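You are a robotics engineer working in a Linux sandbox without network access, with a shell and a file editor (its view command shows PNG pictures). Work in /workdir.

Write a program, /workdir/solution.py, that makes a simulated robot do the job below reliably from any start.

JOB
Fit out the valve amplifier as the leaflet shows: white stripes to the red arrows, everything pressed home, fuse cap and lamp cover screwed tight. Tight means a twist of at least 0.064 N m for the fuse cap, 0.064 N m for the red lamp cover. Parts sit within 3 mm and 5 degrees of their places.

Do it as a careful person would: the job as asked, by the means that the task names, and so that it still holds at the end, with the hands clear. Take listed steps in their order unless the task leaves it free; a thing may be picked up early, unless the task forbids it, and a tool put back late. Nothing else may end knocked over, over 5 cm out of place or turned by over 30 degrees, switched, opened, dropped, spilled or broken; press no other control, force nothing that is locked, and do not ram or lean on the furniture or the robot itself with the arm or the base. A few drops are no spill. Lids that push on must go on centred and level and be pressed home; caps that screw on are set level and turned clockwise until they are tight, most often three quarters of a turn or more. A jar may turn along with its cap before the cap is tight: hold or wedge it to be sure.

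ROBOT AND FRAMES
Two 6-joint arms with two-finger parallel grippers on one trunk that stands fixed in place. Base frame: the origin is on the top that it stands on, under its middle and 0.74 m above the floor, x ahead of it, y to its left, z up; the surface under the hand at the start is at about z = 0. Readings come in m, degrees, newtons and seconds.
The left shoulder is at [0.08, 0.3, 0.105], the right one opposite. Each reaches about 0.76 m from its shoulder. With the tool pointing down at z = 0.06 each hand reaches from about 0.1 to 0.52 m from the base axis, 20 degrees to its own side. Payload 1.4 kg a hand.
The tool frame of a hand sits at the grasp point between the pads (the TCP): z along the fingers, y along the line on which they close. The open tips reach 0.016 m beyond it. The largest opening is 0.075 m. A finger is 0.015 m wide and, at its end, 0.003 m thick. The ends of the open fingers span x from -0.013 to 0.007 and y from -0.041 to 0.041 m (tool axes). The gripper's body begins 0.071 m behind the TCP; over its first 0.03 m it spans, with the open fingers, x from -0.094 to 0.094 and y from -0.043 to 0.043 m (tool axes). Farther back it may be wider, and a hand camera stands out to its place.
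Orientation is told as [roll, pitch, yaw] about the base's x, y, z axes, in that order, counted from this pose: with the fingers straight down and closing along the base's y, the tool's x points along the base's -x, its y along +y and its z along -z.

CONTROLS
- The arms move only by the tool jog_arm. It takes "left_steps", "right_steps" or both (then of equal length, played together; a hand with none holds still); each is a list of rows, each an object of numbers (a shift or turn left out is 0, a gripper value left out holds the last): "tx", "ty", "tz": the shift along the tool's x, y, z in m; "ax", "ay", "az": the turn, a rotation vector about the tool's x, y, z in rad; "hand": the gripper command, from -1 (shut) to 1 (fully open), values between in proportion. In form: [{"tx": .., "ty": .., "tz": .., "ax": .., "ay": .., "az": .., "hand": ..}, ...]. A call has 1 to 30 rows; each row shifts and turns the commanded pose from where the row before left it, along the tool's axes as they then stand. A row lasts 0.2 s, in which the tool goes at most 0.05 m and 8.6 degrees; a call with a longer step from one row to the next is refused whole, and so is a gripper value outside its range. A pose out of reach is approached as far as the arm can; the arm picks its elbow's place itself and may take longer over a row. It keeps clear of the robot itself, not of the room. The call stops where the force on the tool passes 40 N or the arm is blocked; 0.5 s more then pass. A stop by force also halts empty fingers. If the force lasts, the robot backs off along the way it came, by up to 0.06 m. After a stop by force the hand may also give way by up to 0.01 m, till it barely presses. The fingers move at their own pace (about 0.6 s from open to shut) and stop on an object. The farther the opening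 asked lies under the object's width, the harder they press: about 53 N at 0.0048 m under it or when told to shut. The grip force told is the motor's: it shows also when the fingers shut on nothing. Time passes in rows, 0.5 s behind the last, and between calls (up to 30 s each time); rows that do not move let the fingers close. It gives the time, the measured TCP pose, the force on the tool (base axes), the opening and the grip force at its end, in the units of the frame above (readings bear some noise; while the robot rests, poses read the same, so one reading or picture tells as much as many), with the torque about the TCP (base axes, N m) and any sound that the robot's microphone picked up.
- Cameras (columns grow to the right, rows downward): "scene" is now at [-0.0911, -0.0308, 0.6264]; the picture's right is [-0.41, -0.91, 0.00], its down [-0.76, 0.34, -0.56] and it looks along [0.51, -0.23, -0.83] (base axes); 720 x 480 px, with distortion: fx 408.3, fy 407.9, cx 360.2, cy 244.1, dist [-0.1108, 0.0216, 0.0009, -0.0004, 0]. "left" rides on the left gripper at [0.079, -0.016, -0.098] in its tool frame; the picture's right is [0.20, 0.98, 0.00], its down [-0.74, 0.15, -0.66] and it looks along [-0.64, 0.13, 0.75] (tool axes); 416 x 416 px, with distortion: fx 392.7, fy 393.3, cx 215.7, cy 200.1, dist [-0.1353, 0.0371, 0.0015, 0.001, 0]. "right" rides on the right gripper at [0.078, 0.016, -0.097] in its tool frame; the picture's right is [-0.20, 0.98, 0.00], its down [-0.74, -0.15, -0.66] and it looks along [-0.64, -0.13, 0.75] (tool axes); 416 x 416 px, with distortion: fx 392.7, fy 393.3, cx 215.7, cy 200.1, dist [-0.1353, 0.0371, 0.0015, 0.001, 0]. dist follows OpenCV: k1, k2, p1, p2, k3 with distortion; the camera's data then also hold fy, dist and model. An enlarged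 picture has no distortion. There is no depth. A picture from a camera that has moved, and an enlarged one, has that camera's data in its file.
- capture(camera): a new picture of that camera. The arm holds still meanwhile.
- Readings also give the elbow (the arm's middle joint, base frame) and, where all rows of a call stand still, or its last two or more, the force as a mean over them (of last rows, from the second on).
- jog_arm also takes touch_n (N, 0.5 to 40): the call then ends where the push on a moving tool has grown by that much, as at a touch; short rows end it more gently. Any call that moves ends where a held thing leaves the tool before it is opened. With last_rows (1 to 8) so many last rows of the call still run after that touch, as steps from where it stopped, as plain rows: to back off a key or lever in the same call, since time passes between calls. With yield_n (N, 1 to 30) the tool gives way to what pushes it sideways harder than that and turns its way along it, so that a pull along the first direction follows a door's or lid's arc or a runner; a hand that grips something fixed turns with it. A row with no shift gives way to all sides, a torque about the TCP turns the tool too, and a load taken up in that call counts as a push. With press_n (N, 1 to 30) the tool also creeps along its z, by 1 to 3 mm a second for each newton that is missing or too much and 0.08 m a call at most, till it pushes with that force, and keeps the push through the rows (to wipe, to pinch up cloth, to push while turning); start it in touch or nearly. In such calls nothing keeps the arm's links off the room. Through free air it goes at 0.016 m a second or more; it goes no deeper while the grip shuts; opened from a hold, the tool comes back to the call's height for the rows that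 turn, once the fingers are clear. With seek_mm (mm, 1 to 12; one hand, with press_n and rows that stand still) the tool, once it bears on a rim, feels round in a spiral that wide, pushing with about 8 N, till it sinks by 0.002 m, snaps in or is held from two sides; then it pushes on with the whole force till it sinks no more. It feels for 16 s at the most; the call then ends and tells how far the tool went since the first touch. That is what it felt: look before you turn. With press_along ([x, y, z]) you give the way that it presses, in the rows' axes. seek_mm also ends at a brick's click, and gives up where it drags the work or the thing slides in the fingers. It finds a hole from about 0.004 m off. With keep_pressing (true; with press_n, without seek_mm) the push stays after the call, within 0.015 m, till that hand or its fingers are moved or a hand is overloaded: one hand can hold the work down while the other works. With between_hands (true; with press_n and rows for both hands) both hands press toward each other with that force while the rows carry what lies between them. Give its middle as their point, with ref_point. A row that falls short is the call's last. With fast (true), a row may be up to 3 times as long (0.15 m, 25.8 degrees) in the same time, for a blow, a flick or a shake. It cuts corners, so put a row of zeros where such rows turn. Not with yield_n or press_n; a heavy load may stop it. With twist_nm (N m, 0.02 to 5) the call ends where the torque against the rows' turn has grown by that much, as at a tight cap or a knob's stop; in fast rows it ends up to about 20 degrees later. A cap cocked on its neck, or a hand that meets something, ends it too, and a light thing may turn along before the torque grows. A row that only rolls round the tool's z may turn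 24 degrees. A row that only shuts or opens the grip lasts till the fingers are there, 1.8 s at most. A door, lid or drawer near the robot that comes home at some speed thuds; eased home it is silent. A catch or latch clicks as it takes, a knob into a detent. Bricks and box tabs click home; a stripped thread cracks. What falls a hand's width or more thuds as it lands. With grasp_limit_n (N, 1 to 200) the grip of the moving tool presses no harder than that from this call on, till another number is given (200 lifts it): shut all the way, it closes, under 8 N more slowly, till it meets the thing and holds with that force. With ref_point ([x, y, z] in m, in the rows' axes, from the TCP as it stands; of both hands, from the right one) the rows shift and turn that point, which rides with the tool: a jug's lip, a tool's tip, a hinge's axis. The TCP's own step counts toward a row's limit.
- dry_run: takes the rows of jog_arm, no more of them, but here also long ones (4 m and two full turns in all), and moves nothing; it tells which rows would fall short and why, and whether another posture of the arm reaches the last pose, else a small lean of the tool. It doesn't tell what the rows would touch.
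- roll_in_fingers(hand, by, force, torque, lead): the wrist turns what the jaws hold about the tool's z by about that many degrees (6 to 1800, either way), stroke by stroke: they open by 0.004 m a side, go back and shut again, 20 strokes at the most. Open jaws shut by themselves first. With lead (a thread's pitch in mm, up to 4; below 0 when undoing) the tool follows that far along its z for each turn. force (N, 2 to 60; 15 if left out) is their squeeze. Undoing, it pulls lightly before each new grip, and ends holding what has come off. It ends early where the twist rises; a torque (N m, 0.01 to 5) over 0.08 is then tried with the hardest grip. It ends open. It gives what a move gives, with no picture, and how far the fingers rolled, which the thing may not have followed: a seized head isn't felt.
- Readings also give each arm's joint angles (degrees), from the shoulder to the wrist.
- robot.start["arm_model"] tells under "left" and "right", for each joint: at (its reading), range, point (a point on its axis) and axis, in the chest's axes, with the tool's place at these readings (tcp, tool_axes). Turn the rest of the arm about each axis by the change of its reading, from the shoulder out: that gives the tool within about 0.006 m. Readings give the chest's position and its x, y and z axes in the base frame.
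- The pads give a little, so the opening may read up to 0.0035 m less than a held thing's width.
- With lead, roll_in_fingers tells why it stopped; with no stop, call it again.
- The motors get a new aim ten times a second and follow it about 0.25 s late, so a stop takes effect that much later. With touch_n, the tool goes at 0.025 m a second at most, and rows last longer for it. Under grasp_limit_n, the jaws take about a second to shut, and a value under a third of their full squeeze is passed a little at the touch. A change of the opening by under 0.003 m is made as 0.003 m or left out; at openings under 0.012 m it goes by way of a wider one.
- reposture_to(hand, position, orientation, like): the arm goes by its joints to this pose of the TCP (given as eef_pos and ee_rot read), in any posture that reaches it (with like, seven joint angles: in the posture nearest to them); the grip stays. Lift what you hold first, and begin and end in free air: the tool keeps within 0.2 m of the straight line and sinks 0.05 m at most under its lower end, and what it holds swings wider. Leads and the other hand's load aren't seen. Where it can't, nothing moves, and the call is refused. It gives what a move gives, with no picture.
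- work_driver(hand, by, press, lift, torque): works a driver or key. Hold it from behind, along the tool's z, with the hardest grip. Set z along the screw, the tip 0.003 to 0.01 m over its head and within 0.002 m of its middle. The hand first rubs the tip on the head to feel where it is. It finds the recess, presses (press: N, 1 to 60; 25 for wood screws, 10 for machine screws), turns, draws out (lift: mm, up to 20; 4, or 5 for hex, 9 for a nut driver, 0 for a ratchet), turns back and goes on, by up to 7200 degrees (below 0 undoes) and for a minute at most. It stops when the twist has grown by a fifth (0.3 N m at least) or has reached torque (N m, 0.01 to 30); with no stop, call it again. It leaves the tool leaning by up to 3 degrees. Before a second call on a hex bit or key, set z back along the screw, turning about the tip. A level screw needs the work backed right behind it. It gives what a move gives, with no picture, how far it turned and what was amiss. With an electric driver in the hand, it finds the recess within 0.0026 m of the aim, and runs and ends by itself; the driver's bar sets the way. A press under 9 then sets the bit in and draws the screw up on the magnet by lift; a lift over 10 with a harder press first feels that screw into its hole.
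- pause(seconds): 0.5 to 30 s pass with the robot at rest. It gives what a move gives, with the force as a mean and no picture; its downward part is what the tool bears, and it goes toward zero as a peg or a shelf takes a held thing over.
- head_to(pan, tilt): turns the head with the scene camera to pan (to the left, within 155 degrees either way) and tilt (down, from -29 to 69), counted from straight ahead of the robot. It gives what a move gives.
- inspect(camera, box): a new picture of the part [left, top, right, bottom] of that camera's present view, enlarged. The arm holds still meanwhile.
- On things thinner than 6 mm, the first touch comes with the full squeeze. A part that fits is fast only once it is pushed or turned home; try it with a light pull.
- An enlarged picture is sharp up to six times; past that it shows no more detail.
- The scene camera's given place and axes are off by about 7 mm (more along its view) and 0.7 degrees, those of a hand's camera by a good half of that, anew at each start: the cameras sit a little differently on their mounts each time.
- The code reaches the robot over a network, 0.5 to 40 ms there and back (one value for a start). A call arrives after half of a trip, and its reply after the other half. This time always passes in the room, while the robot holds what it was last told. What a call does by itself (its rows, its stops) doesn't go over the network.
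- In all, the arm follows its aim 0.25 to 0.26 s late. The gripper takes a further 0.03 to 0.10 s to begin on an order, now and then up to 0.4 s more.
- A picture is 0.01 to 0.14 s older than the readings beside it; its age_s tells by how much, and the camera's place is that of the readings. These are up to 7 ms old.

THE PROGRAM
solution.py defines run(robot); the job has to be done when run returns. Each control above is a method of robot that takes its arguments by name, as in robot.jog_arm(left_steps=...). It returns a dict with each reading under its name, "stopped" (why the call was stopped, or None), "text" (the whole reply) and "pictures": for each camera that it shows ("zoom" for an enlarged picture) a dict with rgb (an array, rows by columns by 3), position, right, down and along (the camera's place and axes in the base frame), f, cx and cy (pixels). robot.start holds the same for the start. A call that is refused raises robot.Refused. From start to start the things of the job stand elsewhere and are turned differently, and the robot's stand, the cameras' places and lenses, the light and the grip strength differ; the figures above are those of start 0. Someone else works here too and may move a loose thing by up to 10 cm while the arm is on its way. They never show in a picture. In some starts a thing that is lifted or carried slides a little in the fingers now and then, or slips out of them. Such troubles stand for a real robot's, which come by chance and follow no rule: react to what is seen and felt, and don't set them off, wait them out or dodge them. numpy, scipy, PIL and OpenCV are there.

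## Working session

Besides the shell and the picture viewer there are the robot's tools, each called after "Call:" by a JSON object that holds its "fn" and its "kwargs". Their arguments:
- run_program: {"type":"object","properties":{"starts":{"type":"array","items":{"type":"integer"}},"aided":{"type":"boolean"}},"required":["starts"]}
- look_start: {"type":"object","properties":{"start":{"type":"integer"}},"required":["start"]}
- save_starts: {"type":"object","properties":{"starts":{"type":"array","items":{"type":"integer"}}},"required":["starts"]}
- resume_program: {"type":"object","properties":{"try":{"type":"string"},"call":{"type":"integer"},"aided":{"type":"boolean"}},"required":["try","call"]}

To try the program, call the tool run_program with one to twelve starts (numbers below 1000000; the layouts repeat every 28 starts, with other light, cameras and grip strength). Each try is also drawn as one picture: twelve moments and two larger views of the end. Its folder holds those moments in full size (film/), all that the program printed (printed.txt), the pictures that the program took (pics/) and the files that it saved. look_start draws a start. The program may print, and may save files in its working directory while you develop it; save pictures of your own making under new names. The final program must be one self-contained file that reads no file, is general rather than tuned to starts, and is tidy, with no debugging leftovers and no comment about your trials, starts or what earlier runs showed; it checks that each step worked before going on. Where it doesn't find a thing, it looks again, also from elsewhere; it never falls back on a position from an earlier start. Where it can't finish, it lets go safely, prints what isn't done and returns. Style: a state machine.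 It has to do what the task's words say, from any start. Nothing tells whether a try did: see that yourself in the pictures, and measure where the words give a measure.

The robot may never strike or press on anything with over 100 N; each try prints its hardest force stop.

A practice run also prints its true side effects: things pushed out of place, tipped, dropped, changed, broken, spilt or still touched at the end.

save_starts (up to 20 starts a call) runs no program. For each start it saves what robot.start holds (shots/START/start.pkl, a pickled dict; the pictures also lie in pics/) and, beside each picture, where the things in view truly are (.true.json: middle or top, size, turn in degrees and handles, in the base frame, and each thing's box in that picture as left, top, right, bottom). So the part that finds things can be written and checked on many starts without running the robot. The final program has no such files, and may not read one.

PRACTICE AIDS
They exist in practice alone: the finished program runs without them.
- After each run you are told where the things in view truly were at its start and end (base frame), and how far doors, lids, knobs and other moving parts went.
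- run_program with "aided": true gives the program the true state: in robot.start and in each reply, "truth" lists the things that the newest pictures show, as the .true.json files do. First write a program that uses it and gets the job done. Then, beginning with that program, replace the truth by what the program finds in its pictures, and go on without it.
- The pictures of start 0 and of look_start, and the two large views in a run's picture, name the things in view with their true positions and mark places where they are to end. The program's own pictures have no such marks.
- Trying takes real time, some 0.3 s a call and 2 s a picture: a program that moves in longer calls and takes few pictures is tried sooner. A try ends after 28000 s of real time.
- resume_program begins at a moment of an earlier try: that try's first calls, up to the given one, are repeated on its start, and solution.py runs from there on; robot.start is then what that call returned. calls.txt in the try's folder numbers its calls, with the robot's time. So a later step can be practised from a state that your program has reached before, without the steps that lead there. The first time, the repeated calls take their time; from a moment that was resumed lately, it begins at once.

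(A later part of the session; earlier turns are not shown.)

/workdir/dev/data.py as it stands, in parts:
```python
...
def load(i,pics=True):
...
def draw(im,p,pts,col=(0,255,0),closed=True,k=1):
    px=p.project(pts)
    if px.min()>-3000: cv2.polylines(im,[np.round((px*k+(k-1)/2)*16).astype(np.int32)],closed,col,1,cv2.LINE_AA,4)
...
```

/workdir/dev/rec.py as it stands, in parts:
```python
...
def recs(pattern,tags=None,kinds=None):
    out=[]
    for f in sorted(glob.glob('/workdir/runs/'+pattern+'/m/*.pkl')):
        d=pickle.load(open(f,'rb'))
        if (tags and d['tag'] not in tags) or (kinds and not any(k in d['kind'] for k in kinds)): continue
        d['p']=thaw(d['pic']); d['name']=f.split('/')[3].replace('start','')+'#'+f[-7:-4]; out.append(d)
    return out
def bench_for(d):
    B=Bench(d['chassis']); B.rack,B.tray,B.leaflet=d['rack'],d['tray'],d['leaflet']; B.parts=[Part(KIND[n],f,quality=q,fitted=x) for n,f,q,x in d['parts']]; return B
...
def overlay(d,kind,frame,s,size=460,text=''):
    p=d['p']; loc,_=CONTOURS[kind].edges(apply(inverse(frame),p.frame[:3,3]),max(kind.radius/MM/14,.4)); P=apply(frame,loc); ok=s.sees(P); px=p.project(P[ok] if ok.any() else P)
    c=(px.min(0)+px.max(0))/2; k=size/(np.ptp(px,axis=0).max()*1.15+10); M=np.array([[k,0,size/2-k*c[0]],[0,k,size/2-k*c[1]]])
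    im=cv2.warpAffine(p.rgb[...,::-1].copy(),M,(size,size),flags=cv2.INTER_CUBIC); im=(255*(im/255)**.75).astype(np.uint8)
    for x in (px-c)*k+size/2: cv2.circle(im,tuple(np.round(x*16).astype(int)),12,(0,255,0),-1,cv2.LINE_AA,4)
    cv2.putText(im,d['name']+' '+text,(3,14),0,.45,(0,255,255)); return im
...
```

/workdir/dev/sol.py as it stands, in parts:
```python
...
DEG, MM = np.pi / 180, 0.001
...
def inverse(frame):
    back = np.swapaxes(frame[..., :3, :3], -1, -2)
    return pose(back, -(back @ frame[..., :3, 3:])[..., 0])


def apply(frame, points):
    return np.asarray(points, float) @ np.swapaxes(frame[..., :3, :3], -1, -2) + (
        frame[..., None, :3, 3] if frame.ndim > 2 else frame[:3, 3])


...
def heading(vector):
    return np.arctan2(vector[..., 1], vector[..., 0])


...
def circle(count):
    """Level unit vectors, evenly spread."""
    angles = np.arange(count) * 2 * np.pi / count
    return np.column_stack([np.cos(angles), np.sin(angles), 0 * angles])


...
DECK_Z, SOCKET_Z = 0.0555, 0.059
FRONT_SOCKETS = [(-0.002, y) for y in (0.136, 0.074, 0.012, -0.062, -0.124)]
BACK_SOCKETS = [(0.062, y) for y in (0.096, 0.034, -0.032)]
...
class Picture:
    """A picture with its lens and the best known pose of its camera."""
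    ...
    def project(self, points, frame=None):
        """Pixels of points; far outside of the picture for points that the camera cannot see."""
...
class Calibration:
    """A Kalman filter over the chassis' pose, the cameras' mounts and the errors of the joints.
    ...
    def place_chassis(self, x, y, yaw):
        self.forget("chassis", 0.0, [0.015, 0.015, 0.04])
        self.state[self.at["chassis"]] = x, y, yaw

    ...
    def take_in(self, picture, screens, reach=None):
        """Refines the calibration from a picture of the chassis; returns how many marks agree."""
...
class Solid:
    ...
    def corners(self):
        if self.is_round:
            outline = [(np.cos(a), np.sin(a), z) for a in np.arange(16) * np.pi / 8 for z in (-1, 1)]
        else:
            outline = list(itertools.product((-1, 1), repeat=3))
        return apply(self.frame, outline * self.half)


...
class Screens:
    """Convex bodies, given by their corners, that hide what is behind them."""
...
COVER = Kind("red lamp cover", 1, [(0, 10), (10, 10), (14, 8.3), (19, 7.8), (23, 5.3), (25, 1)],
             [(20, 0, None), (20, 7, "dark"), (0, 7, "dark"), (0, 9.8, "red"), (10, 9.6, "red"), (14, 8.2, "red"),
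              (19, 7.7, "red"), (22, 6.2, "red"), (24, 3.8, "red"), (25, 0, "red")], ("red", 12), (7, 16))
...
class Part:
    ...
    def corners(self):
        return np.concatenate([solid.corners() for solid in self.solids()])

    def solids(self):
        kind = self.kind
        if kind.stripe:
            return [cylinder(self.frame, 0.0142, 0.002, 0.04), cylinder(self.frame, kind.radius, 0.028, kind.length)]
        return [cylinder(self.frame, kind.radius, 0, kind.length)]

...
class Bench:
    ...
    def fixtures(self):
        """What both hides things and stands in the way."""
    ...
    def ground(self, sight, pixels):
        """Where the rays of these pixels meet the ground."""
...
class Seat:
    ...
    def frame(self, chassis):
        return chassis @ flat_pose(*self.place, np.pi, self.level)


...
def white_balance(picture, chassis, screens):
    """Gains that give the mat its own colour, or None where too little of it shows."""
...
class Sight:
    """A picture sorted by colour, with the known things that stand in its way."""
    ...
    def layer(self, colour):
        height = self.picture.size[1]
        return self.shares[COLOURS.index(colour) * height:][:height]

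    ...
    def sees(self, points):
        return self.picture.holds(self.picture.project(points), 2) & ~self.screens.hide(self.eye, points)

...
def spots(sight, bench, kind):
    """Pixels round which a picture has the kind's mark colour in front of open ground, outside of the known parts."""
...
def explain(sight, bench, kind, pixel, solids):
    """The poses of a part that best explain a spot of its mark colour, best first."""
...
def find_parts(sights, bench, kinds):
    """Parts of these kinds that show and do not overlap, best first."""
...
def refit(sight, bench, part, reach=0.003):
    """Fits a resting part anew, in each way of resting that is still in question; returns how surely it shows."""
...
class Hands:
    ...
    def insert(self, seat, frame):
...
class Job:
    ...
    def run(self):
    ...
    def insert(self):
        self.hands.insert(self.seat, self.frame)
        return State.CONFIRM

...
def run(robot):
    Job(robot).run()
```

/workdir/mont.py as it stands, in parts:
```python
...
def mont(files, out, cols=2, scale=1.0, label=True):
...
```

View /tmp/a.png

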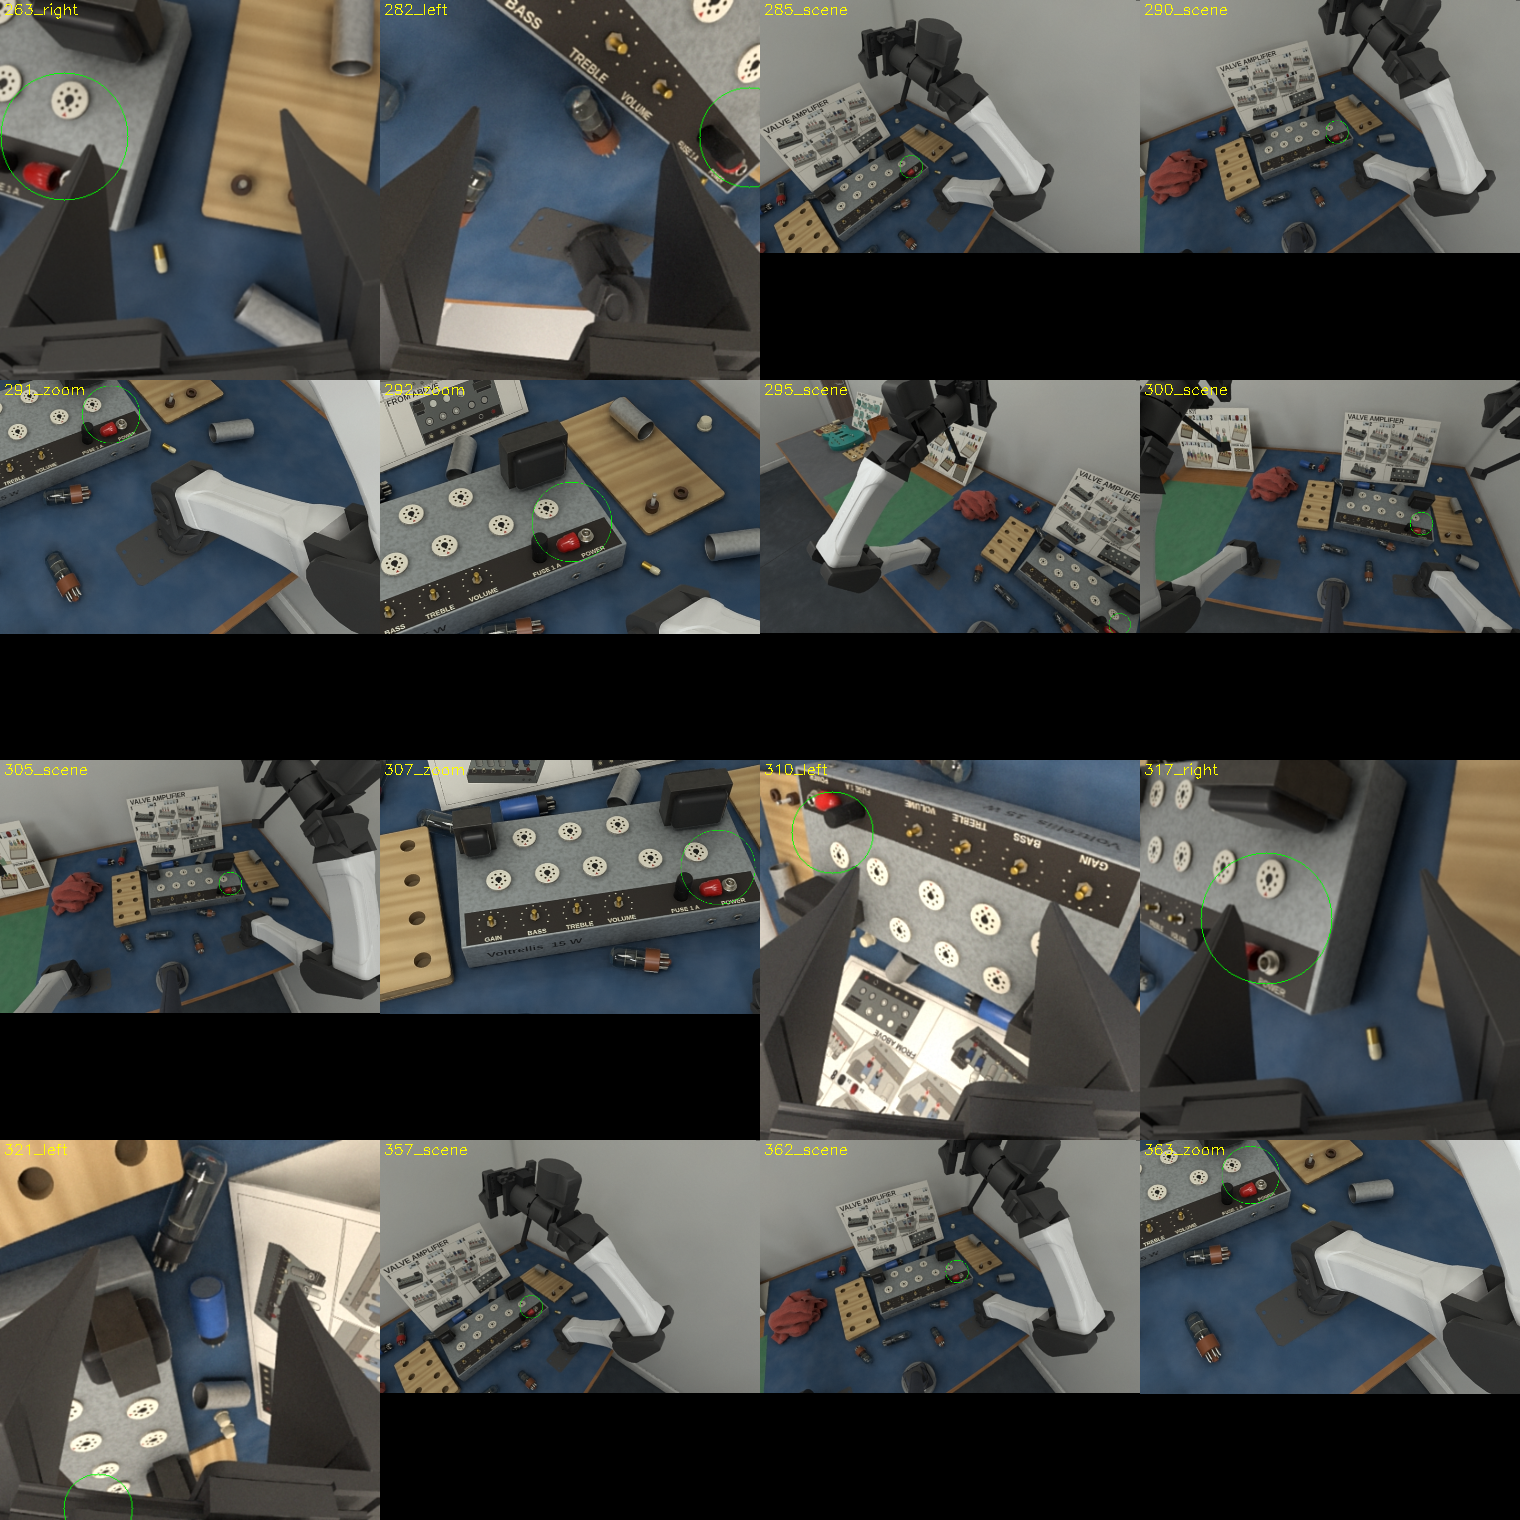

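```bash
cd /workdir; export OMP_NUM_THREADS=1 OPENBLAS_NUM_THREADS=1; cat > dev/again.py <<'E'
"""A picture of a run's pics folder, registered on the chassis afresh."""
from rec import *
import json
def again(run,num,d,camera=None):
    f=[f for f in glob.glob(f'/workdir/runs/{run}/pics/{num:03d}_*.json') if 'true' not in f][0]; j=json.load(open(f)); j['rgb']=cv2.imread(f[:-4]+'png')[...,::-1].copy()
    cam=camera or f.split('_')[-1][:-5]; p=Picture(cam,j); B=bench_for(d)
    C=Calibration(pickle.load(open(f'/workdir/shots/{int(run.split("start")[1])%28}/start.pkl','rb'))); c=B.chassis; C.place_chassis(c[0,3],c[1,3],heading(c[:3,0])); i=C.at['chassis']; C.covariance[i,i]=1e-12
    n=C.take_in(p,Screens([]),.035)
    sc=Screens([s.corners() for s in B.fixtures()]+[s.corners() for q in B.parts if q.sure for s in q.solids()])
    g=white_balance(p,B.chassis,sc); return B,Sight(p,d['gains'] if g is None else g,sc),n
E
cat > /tmp/w/f5.py <<'E'
import sys; sys.path.insert(0,'/workdir/dev')
from again import *
import sol
d=recs('039_start10')[-1]; out=[]
for num in (292,307,291):
    B,s,n=again('039_start10',num,d,'scene'); B.has_lost=True; K=COVER
    sp=spots(s,B,K); print(num,n,sp)
    px=s.picture.project(apply(B.chassis,(-.069,-.121,.063)))
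    print(' want',px,'ground',apply(inverse(B.chassis),B.ground(s,px[None]))*1000,s.sees(B.ground(s,px[None])))
    for part in explain(s,B,K,px,B.fixtures()):
        print('  ',apply(inverse(B.chassis),part.middle)*1000,part.frame[:3,2]*100,part.quality,refit(s,B,part,.0022)); out.append(overlay(dict(p=s.picture,name=str(num)),K,part.frame,s,400))
    print([(p.quality) for p in find_parts([s],B,[K])])
if out: mont(out,'/tmp/a.png',3)
E
rm -f /tmp/a.png; python3 /tmp/w/f5.py
```

```text
292 0 []
 want [364.1 271.8] ground [[ -64.8 -123.9   56.5]] [ True]
[]
307 0 []
 want [640.1 205.4] ground [[ -64.8 -124.2   56.5]] [ True]
[]
291 0 []
 want [211.   66.8] ground [[ -64.8 -123.9   56.5]] [ True]
[]
```

```bash
cd /workdir; export OMP_NUM_THREADS=1 OPENBLAS_NUM_THREADS=1; cat > /tmp/w/f5.py <<'E'
import sys; sys.path.insert(0,'/workdir/dev')
from again import *
import sol
d=recs('039_start10')[-1]; out=[]
for num in (292,307):
    B,s,n=again('039_start10',num,d,'scene'); B.has_lost=True; K=COVER
    im=s.picture.rgb[...,::-1].copy()
    for q in FRONT_SOCKETS+BACK_SOCKETS: draw(im,s.picture,apply(B.chassis,(*q,SOCKET_Z)+.016*circle(20)))
    out+=[im,cv2.cvtColor(s.layer('red'),cv2.COLOR_GRAY2BGR)]
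mont(out,'/tmp/a.png',2)
E
rm -f /tmp/a.png; python3 /tmp/w/f5.py
```

```text
(no output)
```

View /tmp/a.png

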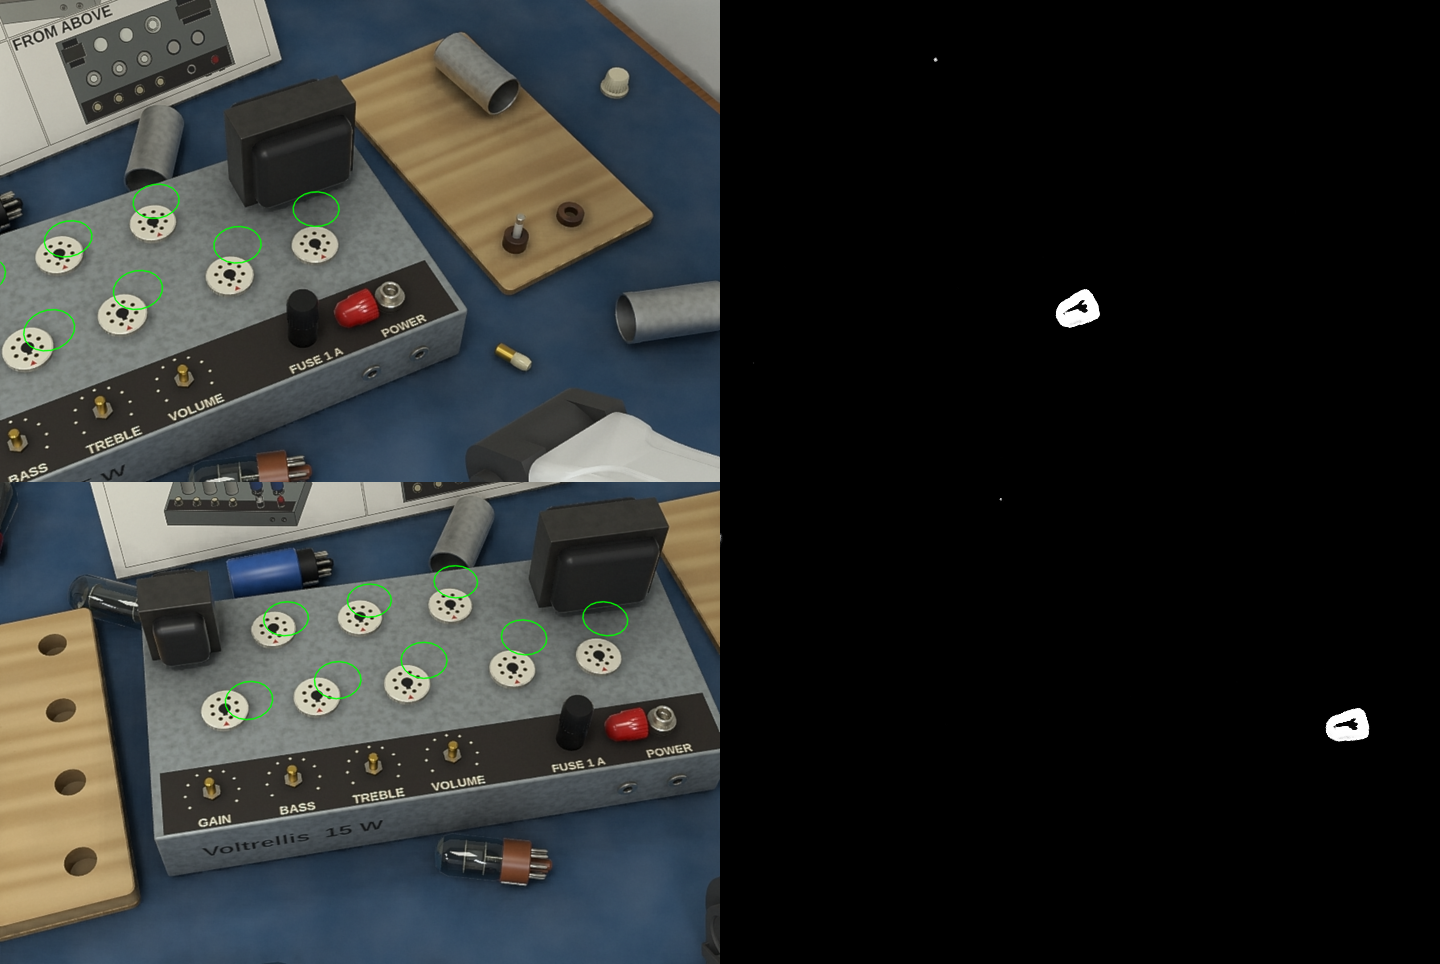

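```bash
cd /workdir; export OMP_NUM_THREADS=1 OPENBLAS_NUM_THREADS=1; cat > /tmp/w/f5.py <<'E'
import sys; sys.path.insert(0,'/workdir/dev')
from again import *
import sol
R=recs('039_start10'); out=[]
print([ (round(d['chassis'][0,3]*1000,1),round(d['chassis'][1,3]*1000,1),round(heading(d['chassis'][:3,0])/DEG,2)) for d in R[::5]])
d=R[-1]
for num in (43,292,364):
    B,s,n=again('039_start10',num,d,'scene'); print(num,n,s.picture.told[:3,3]*1000,s.picture.told[:3,2]*100,s.picture.centre,s.picture.focal)
    im=s.picture.rgb[...,::-1].copy(); s.picture.frame=s.picture.told
    for q in FRONT_SOCKETS+BACK_SOCKETS: draw(im,s.picture,apply(B.chassis,(*q,SOCKET_Z)+.016*circle(20)))
    out+=[im]
mont(out,'/tmp/a.png',2)
E
rm -f /tmp/a.png; python3 /tmp/w/f5.py; grep -l chassis runs/039_start10/pics/*.true.json | head -3;  python3 - <<'E'
import json,glob
for f in sorted(glob.glob('/workdir/runs/039_start10/pics/*.true.json')):
    j=json.load(open(f)); j=j if isinstance(j,list) else j.get('things',j)
    for t in j:
        if isinstance(t,dict) and 'chassis' in t.get('name',''): print(f[-22:],t.get('centre'),t.get('yaw'))
E
```

```text
[(np.float64(343.6), np.float64(-177.7), np.float64(-0.2)), (np.float64(343.6), np.float64(-177.7), np.float64(-0.2)), (np.float64(343.6), np.float64(-177.7), np.float64(-0.2)), (np.float64(343.6), np.float64(-177.7), np.float64(-0.2)), (np.float64(343.6), np.float64(-177.7), np.float64(-0.2))]
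43 75 [-90.7 -42.3 633.4] [ 53.7 -32.8 -77.7] [321.2 253.4] [1099. 1099.]
292 0 [-90.5 -42.2 633.5] [ 53.8 -32.7 -77.6] [319.4 250. ] [1099. 1099.]
364 0 [-90.7 -42.2 633.4] [ 53.7 -32.8 -77.7] [321.4 251.7] [1091.2 1091.2]grep: runs/039_start10/pics/*.true.json: No such file or directory
```

View /tmp/a.png

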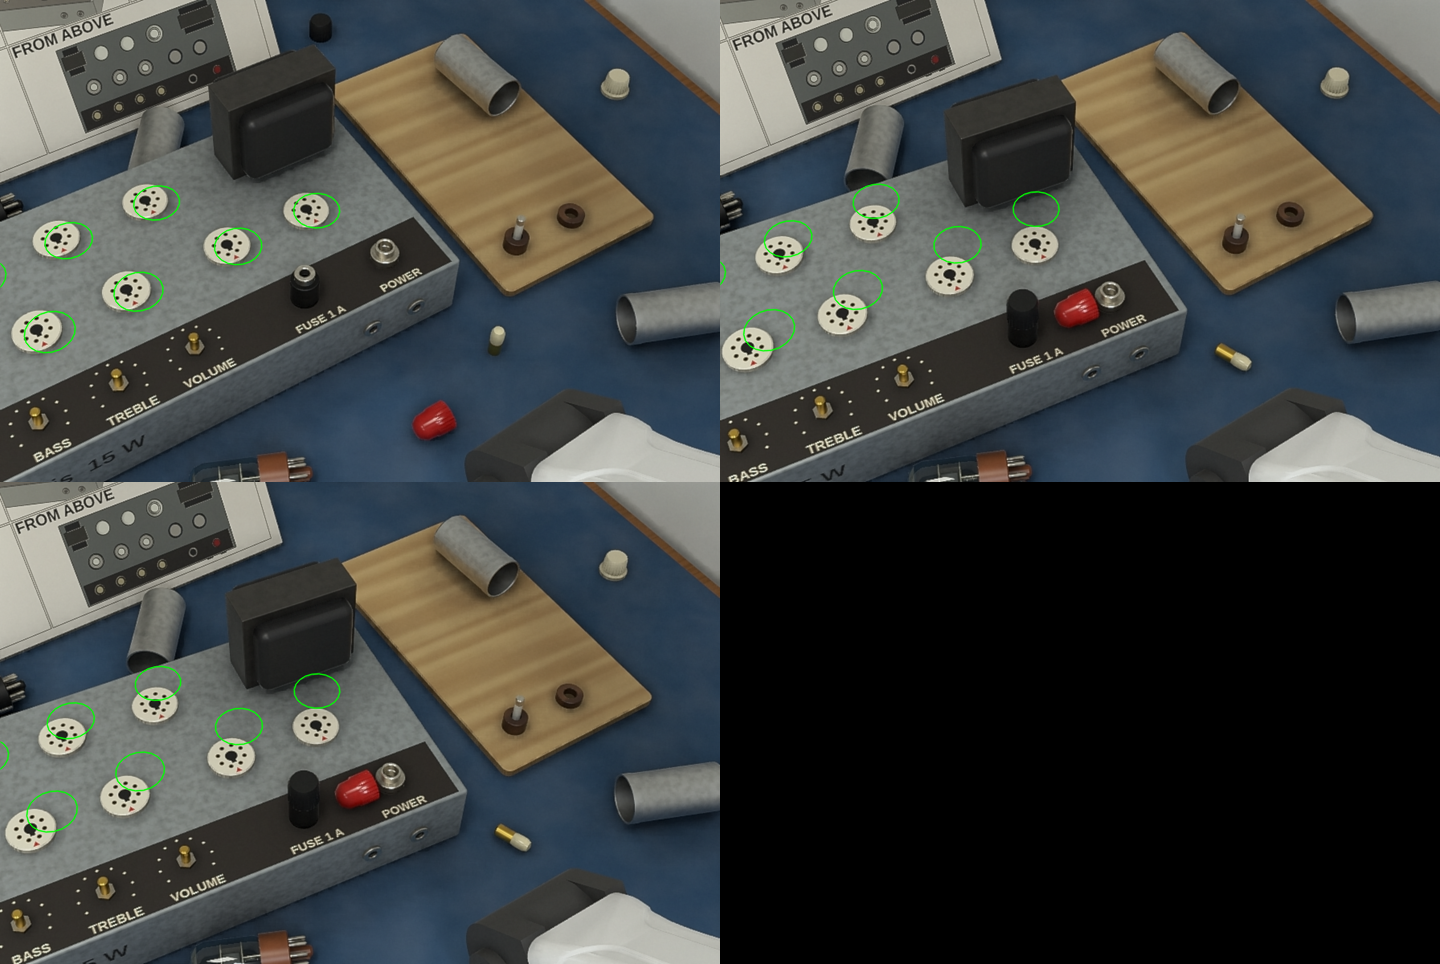

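```bash
cd /workdir; sed -n '/^def find_pattern/,/^class Calibration/p' src/20_calibration.py; sed -n '/def take_in_level/,$p' src/20_calibration.py; sed -n '/def arm_moved/,/def camera_model/p' src/20_calibration.py
```

```text
def find_pattern(picture, grey, frame, centre, drawing, step, reach, least):
    """The pixel at which a flat pattern shows that is expected round a point of the frame."""
    cells = np.arange(-(len(drawing) // 2 + round(reach / step)), len(drawing) // 2 + round(reach / step) + 1) * step
    grid = np.stack(np.broadcast_arrays(cells[:, None], cells, 0.0), -1) + centre
    pixels = picture.project(apply(frame, grid))
    patch = sample(grey, pixels)
    found = peak_of(cv2.matchTemplate(patch, drawing, cv2.TM_CCOEFF_NORMED))
    if found is None or found[0] < least or patch.std() < 6:
        return None
    pixel = picture.project(apply(frame, centre + np.append(found[1] - round(reach / step), 0) * step))
    return pixel if picture.holds(pixel, 0.6 * step * len(drawing) / 2 / picture.scale_at(apply(frame, centre))) else None


def chassis_marks(picture, chassis, screens, reach=None):
    """Points of the chassis and their pixels: whole sockets and dials within a reach, else single holes and dots."""
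    grey = picture.rgb.min(2).astype(np.float32)
    if reach:
        step = 0.0006
        socket = pattern(0.019, step, 0.5, [(0, 0, 0.0158, 1), (0, 0, 0.0042, 0), (-0.004, 0, 0.002, 0)]
                         + [(x, y, 0.0014, 0.1) for x, y in PIN_HOLES])
        dial = cv2.GaussianBlur(pattern(0.019, step, 0, [(x, y, 0.0014, 1) for x, y in DIAL_DOTS]), (0, 0), 1)
        wanted = [((x, y, SOCKET_Z), socket, 0.7) for x, y in FRONT_SOCKETS + BACK_SOCKETS]
        wanted += [((x, y, DECK_Z), dial, 0.45) for x, y in SHAFTS]
    else:
        step, reach = 0.0003, 0.0018
        hole = cv2.GaussianBlur(pattern(0.0027, step, 1, [(0, 0, 0.0014, 0)]), (0, 0), 1)
        dot = cv2.GaussianBlur(pattern(0.003, step, 0, [(0, 0, 0.001, 1)]), (0, 0), 1.3)
        wanted = [((x + u, y + v, SOCKET_Z), hole, 0.8) for x, y in FRONT_SOCKETS + BACK_SOCKETS for u, v in PIN_HOLES]
        wanted += [((x + u, y + v, DECK_Z), dot, 0.8) for x, y in SHAFTS for u, v in DIAL_DOTS]
    points, pixels = [], []
    eye, places = picture.frame[:3, 3], apply(chassis, [centre for centre, _, _ in wanted]) + 0.002 * UP
    shows = (unit(eye - places)[:, 2] > 0.2) & picture.holds(picture.project(places), 0) & ~screens.hide(eye, places)
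    for centre, drawing, least in itertools.compress(wanted, shows):
        pixel = find_pattern(picture, grey, chassis, np.array(centre), drawing, step, reach, least)
        if pixel is not None:
            points.append(centre)
            pixels.append(pixel)
    return np.reshape(points, (-1, 3)), np.reshape(pixels, (-1, 2))


class Calibration:
    def take_in_level(self, picture, point, level):
        """Corrects an arm's height, till it moves elsewhere, by a point known to lie at a level; returns the change of its pose."""
        side, before = picture.camera, inverse(picture.frame)
        joints = self.true_joints(side, self.joints[side])
        raised = shifted(tool_pose(side, joints), 0.8 * np.clip(level - point[2], -0.007, 0.007) * UP)
        self.local[side] = self.local[side] + np.nan_to_num(joints_for(side, raised) - joints)
        self.locate(picture)
        return picture.frame @ before

    def fix_chassis(self):
        """From now on the chassis is where it is now thought to be, and all else is told against it."""
        index = self.at["chassis"]
        shared = self.covariance[:, index]
        self.covariance = self.covariance - shared @ np.linalg.solve(shared[index], shared.T) + 1e-14 * np.eye(len(self.state))


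def read_tool(reply, side):
    turn = Rotation.from_euler("xyz", reply[side + "_ee_rot"], degrees=True).as_matrix()
    return pose(turn @ TOOL_DOWN, reply[side + "_eef_pos"])


def find_chassis(picture):
    """The chassis' x, y and yaw from its eight white sockets in a wide picture, or None."""
    step = 0.003
    grid = level_grid((0.0, 0.8), (-0.8, 0.8), SOCKET_Z, step)
    pixels = picture.project(grid)
    grey = sample(picture.rgb.min(2).astype(np.float32), pixels) * picture.holds(pixels)
    socket = pattern(0.024, step, 0.5, [(0, 0, 0.0158, 1), (0, 0, 0.005, 0.4)])
    match = cv2.matchTemplate(np.pad(grey.astype(np.float32), len(socket) // 2), socket, cv2.TM_CCOEFF_NORMED)
    match = cv2.dilate(np.clip(np.nan_to_num(match), 0, 1), np.ones((2, 2))) ** 2
    best = (0.0, None)
    for yaw in np.arange(-45, 45.1, 1.5) * DEG:
        offsets = np.round(np.array(FRONT_SOCKETS + BACK_SOCKETS) @ axis_turn(2, yaw)[:2, :2].T / step).astype(int)
        total = sum(np.roll(match, -offset, (0, 1)) for offset in offsets)
        cell = np.unravel_index(np.argmax(total), total.shape)
        best = max(best, (total[cell], (*grid[cell][:2], yaw)), key=lambda entry: entry[0])
    return best[1] if best[0] > 2.5 else None

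    def arm_moved(self, side, joints):
        change = joints - self.joints[side]
        self.joints[side] = joints
        self.play[side] = np.clip(self.play[side] - change / (0.15 * DEG), -1, 1)
        self.forget(side + " passing", np.exp(-abs(change) / (12 * DEG)), self.PASSING["arm"])

    def joint_errors(self, side, torques, state=None):
        state = self.state if state is None else state
        zero, flex, play, sag, passing = (state[self.at[f"{side} {name}"]] for name in ("zero", "flex", "play", "sag", "passing"))
        return zero + flex * torques + play * self.play[side] + sag * np.tanh(torques / 0.1) + passing + self.local[side]

    def true_joints(self, side, read):
        return read + self.joint_errors(side, gravity_torques(side, read))

    def read_joints(self, side, true):
        rough = true - self.joint_errors(side, gravity_torques(side, true))
        return true - self.joint_errors(side, gravity_torques(side, rough))

    def mount(self, side, state=None):
        state = self.state if state is None else state
        return self.nominal_mount[side] @ from_step(state[self.at[side + " mount"]])

    def camera_model(self, picture):
```

```bash
cd /workdir; cat src/40_space.py
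```

```text
# ----------------------------------------------------------------------------
# Obstacles, the arm's own shape, and routes between postures
# ----------------------------------------------------------------------------

FAR, FLOOR_GIVE = 0.06, 0.002
TIP_Z, FINGER_EDGE_X = 0.016, 0.007


@dataclass
class Solid:
    """A box, or a cylinder round its z, given by the pose of its middle and its half sizes."""

    frame: np.ndarray
    half: np.ndarray
    is_round: bool = False

    def distance(self, points):
        local = abs((points - self.frame[:3, 3]) @ self.frame[:3, :3])
        if self.is_round:
            beyond = np.stack([np.hypot(local[..., 0], local[..., 1]), local[..., 2]], -1) - self.half[1:]
        else:
            beyond = local - self.half
        return np.linalg.norm(np.maximum(beyond, 0), axis=-1) + np.minimum(beyond.max(-1), 0)

    def corners(self):
        if self.is_round:
            outline = [(np.cos(a), np.sin(a), z) for a in np.arange(16) * np.pi / 8 for z in (-1, 1)]
        else:
            outline = list(itertools.product((-1, 1), repeat=3))
        return apply(self.frame, outline * self.half)


def box(frame, low, high):
    return Solid(frame @ pose(place=np.add(low, high) / 2), np.subtract(high, low) / 2)


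def cylinder(frame, radius, bottom, top, centre=(0.0, 0.0)):
    return Solid(frame @ pose(place=(*centre, (bottom + top) / 2)), np.array([radius, radius, (top - bottom) / 2]), True)


def rod(start, end, radius):
    return cylinder(along_axis(np.subtract(end, start), start), radius, 0, np.linalg.norm(np.subtract(end, start)))


def gaps(solids, centres, radii, floor=True):
    """The least distance, up to FAR, between the solids and each set of spheres."""
    flat, radii = centres.reshape(-1, 3), np.broadcast_to(radii, centres.shape[:-1]).ravel()
    least = np.minimum(flat[:, 2] - radii + FLOOR_GIVE, FAR) if floor else np.full(len(flat), FAR)
    x, y, z = np.ascontiguousarray(flat.T)
    low, high, reach = flat.min(0, initial=np.inf), flat.max(0, initial=-np.inf), radii + FAR
    for solid in solids:
        middle, extent = solid.frame[:3, 3], abs(solid.frame[:3, :3]) @ solid.half
        if np.all((middle + extent + 2 * FAR > low) & (middle - extent - 2 * FAR < high)):
            near = np.flatnonzero((abs(x - middle[0]) < extent[0] + reach) & (abs(y - middle[1]) < extent[1] + reach)
                                  & (abs(z - middle[2]) < extent[2] + reach))
            least[near] = np.minimum(least[near], solid.distance(flat[near]) - radii[near])
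    return least.reshape(centres.shape[:-1]).min(-1)


def finger_back(z):
    """How far the finger's slanted edge reaches along the tool's x."""
    return np.interp(z, (-0.058, -0.04, TIP_Z), (-0.095, -0.058, -0.007))


def finger_thickness(z):
    return np.interp(z, (-0.058, -0.02, TIP_Z), (0.028, 0.012, 0.003))


def hand_spheres(side, opening):
    """Spheres (x, y, z, radius) that fill the hand, in the tool's frame."""
    spheres = []
    for z in (0.0145, 0.008, 0.0, -0.01, -0.022, -0.036, -0.052):
        thickness = finger_thickness(z)
        radius = min(thickness / 2, 0.006)
        for x in np.linspace(FINGER_EDGE_X - radius, finger_back(z) + radius, 2 if z > 0 else 3 if z > -0.03 else 4):
            for out in {radius, thickness - radius}:
                spheres += [(x, sign * (opening / 2 + out), z, radius) for sign in (-1, 1)]
    spheres += [(x, y, -0.076, 0.016) for x in (-0.084, -0.059, -0.034, -0.009) for y in (-0.031, 0, 0.031)]
    spheres += [(-0.044, 0, z, 0.032) for z in (-0.11, -0.145)] + [(-0.085, 0, -0.102, 0.018)]
    spheres += [(x, -0.016 * SIDES[side] * (x + 0.02) / 0.1, -0.122, 0.01) for x in (0.0, 0.025, 0.05)]
    return np.array(spheres + [(0.085, -0.016 * SIDES[side], -0.109, 0.022)])


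LINK_SPHERES = [np.array(spheres) for spheres in (
    [(0, 0, 0.18, 0.048), (0, 0, UPPER_ARM, 0.06)],
    [(0.03, 0, 0.05, 0.058)] + [(x, 0, 0.06, 0.042) for x in (0.09, 0.15, 0.2)],
    [(0, 0, 0, 0.045), (0.05, 0, -0.02, 0.04), (0.06, 0, -0.065, 0.045), (0, 0, -WRIST_DROP, 0.036)])]
KEEP_OFF = [(rod(start, end, 0), distances) for start, end, distances in (
    ((0.06, 0.3, 0), (0.06, 0.3, 0.105), (0.139, 0, 0.082)), ((0.06, 0.22, -0.02), (0.06, 0.38, -0.02), (0.142, 0, 0.087)),
    ((0.06, -0.3, 0), (0.06, -0.3, 0.105), (0.139, 0, 0.082)), ((0.06, -0.22, -0.02), (0.06, -0.38, -0.02), (0.142, 0.163, 0.087)),
    ((0, 0, -0.1), (0, 0, 0), (0.147, 0, 0)), ((0, 0, 0.15), (-0.1, 0, 0.57), (0, 0.095, 0)))]


def arm_spheres(side, joints, on_tool):
    """Centres and radii of the spheres of the arm's links and of those that ride on the tool."""
    frames = link_frames(side, np.reshape(joints, (-1, 6)))
    sets = LINK_SPHERES + [on_tool]
    centres = [apply(frame, spheres[..., :3]) for frame, spheres in zip(frames[:3] + frames[-1:], sets)]
    return np.concatenate(centres, -2), np.concatenate([spheres[..., 3].ravel()[:spheres.shape[-2]] for spheres in sets])


def own_arm_gaps(side, joints):
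    """How far palm, knuckles and camera are from where the robot would stop them: near the upper arm, an arm's foot or the mast."""
    upper, *_, tool = link_frames(side, np.reshape(joints, (-1, 6)))
    points = [(-0.035, 0, -0.055), (-0.01, 0, -0.08), (0.085, -0.016 * SIDES[side], -0.109)]
    least = rod((0, 0, 0), (0, 0, UPPER_ARM), 0).distance(apply(inverse(upper) @ tool, points)) - (0.11, 0, 0.062)
    points = apply(tool, points) * (1, SIDES[side], 1)
    for bar, keep_off in KEEP_OFF:
        least = np.minimum(least, bar.distance(points) - keep_off)
    return least.min(-1)


def arm_solids(side, joints):
    """The arm and its hand, without the fingers."""
    upper, fore, wrist, _, tool = link_frames(side, joints)
    lens = (0.085, -0.016 * SIDES[side], -0.109)
    return [rod(upper[:3, 3], fore[:3, 3], 0.045), rod(apply(fore, (-0.06, 0, 0.03)), apply(fore, (0.07, 0, 0.03)), 0.065),
            rod(apply(fore, (0, 0, 0.06)), wrist[:3, 3], 0.045), box(wrist, (-0.045, -0.045, -0.11), (0.105, 0.045, 0.045)),
            box(tool, (-0.1, -0.047, -0.095), (0.008, 0.047, -0.058)), cylinder(tool, 0.033, -0.17, -0.09, (-0.044, 0)),
            rod(apply(tool, (-0.02, 0, -0.122)), apply(tool, lens), 0.009), box(tool @ pose(place=lens), [-0.02] * 3, [0.02] * 3)]


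def idle_arm(side, joints):
    """The space that the other arm has to keep out of."""
    return [Solid(solid.frame, solid.half + 0.025, solid.is_round) for solid in arm_solids(side, joints)]


def finger_corners(tool, opening):
    """The corner points of each of the two fingers."""
    corners = np.array([(x, opening / 2 + out, z) for z in (TIP_Z, -0.04, -0.058)
                        for x, out in ((FINGER_EDGE_X, 0), (FINGER_EDGE_X, finger_thickness(z)), (finger_back(z), 0))])
    return [apply(tool, corners * (1, sign, 1)) for sign in (-1, 1)]


class Screens:
    """Convex bodies, given by their corners, that hide what is behind them."""

    def __init__(self, bodies):
        self.planes = [np.unique(ConvexHull(corners).equations.round(7), axis=0) for corners in bodies]
        self.middles = np.reshape([corners.mean(0) for corners in bodies], (-1, 3))
        self.radii = np.array([np.linalg.norm(corners - corners.mean(0), axis=1).max() for corners in bodies])

    def hide(self, eye, points):
        rays = np.reshape(points, (-1, 3)) - eye
        hidden = np.zeros(len(rays), bool)
        if len(rays):
            way, distances = unit(rays.mean(0)), np.linalg.norm(self.middles - eye, axis=1)
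            apart = np.arccos(np.clip(unit(self.middles - eye) @ way, -1, 1)) - np.arcsin(np.minimum(self.radii / distances, 1))
            for index in np.flatnonzero((apart < np.arccos(min((unit(rays) @ way).min(), 1))) | (distances < self.radii)):
                planes = self.planes[index]
                start, slope = planes[:, :3] @ eye + planes[:, 3], rays @ planes[:, :3].T
                if start.max() > 0 and not np.any((start > 0) & (start + slope.min(0) > 0)):
                    reach = -start / np.where(abs(slope) < 1e-12, 1e-12, slope)
                    hidden |= np.where(slope < 0, reach, 0).max(1) < np.where(slope >= 0, reach, 1).min(1).clip(max=0.995)
        return hidden.reshape(np.shape(points)[:-1])


def trunk_solids():
    solids = [cylinder(pose(), 0.056, -0.1, 0.03), rod((0, 0, 0), (-0.01, 0, 0.2), 0.035), rod((0, 0, 0.15), (-0.1, 0, 0.57), 0.035)]
    for root in (pose(place=arm_root(side) * (1, 1, 0)) for side in SIDES):
        solids += [cylinder(root, 0.047, 0, 0.14), box(root, (-0.039, -0.104, -0.1), (0.039, 0.104, 0.002))]
    return solids


def sweep(start, end):
    """The size of a joint move, roughly in rows at the plain pace."""
    return np.max(abs(end - start) / (np.array([6, 6, 6.5, 8, 8, 8]) * DEG), axis=-1)


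class Router:
    """Finds routes for one arm, with what rides on its tool, among solids."""

    ROOM, RANGE = 0.022, (JOINT_LOW + 7 * DEG, JOINT_HIGH - 7 * DEG)

    def __init__(self, side, solids, on_tool):
        self.side, self.solids, self.on_tool = side, solids, on_tool

    def all_gaps(self, joints):
        """How far the arm is from the solids, from losing its way, and from where the robot might stop it as too near to itself."""
        return np.array([gaps(self.solids, *arm_spheres(self.side, joints, self.on_tool)), wrist_room(joints), own_arm_gaps(self.side, joints)])

    def gaps(self, joints):
        """The least gap; nearness to the robot itself is no danger, and is made to count for little."""
        solid, wrist, own = self.all_gaps(joints)
        return np.min([solid, wrist, np.maximum(own, 0.0025 + 0.1 * own)], 0)

    def ways_out(self, joints):
        """Postures above this one and nearer to the shoulder."""
        tool = tool_pose(self.side, joints)
        inward = unit((arm_root(self.side) - tool[:3, 3]) * (1, 1, 0))
        shifts = [UP * up + inward * back for up, back in ((0.03, 0), (0.07, 0), (0.12, 0), (0.07, 0.04), (0.13, 0.06), (0.19, 0.1))]
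        found = joints_for(self.side, np.array([shifted(tool, shift) for shift in shifts + [-0.06 * tool[:3, 2]]]))
        raised = [joints - np.array([0, bend, 0, 0, 0, 0]) * DEG for bend in (8, 18, 32)]
        folded = [np.r_[joints[0], np.array([-20, 100, 60, 90]) * DEG, joints[5]]]
        return np.clip(np.concatenate([found[~np.isnan(found).any(1)], raised, folded]), *self.RANGE)

    def route(self, start, goal):
        """Postures from the start to the goal, joined by free straight joint moves."""
        ends = np.array([start, goal])
        end_gaps, end_places = self.all_gaps(ends)[:, None] - 0.0015, tool_pose(self.side, ends)[:, :3, 3]

        def is_free(first, second):
            joints = np.linspace(first, second, 2 + int(4 * sweep(first, second)))
            away = np.linalg.norm(tool_pose(self.side, joints)[:, None, :3, 3] - end_places, axis=-1)
            return np.all(self.all_gaps(joints) >= np.minimum(self.ROOM, (end_gaps + 0.2 * np.maximum(away - 0.02, 0)).min(-1)))

        if is_free(start, goal):
            return ends
        nodes = np.concatenate([ends, self.ways_out(start), self.ways_out(goal)])
        chance = np.random.default_rng(0)
        blocked = np.zeros((2, 2), bool)
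        for _ in range(4):
            blocked = np.pad(blocked, (0, len(nodes) - len(blocked)))
            lengths, checked = sweep(nodes[:, None], nodes) + 1, set()
            for _ in range(120):
                length, before = dijkstra(np.where(blocked, 0, lengths), indices=0, return_predecessors=True)
                if np.isinf(length[1]):
                    break
                chain = [1]
                while chain[-1]:
                    chain.append(before[chain[-1]])
                for edge in zip(chain, chain[1:]):
                    if edge not in checked and not is_free(*nodes[list(edge)]):
                        blocked[edge] = blocked[edge[::-1]] = True
                        break
                    checked.add(edge)
                else:
                    return nodes[chain[::-1]]
            more = np.clip(nodes[chance.integers(len(nodes), size=60)] + chance.normal(0, 14 * DEG, (60, 6)), *self.RANGE)
            nodes = np.concatenate([nodes, more[np.argsort(-self.gaps(more), kind="stable")[:12]]])
        raise Trouble("no free route")

    def rows(self, route):
        """A posture for each row: quick in open space, slow near things, near the joints' ends, round corners and at both ends."""
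        rows = []
        for first, second in zip(route, route[1:]):
            joints = np.linspace(first, second, 3 + int(4 * sweep(first, second)))
            tools = tool_pose(self.side, joints)
            steps = step_between(tools[:-1], tools[1:])
            pace = np.interp(minimum_filter1d(self.gaps(joints), 5)[1:], (0.005, 0.025, FAR), (0.45, 1.0, 2.0))
            pace = np.minimum(pace, np.interp(joint_margin(joints[1:]), (3 * DEG, 9 * DEG), (0.8, 2.0)))
            times = np.maximum(np.linalg.norm(steps[:, :3], axis=1) / 0.047, np.linalg.norm(steps[:, 3:], axis=1) / (9 * DEG))
            done = np.cumsum(times) - times / 2
            pace = np.minimum(pace, np.sqrt(0.25 + 1.2 * np.minimum(done, times.sum() - done)))
            clock = np.r_[0, np.cumsum(np.maximum(times / pace, 1e-6))]
            ticks = np.linspace(0, clock[-1], 1 + int(np.ceil(clock[-1])))[1:]
            rows += list(first + np.interp(ticks, clock, np.linspace(0, 1, len(clock)))[:, None] * (second - first))
        return np.array(rows)
```

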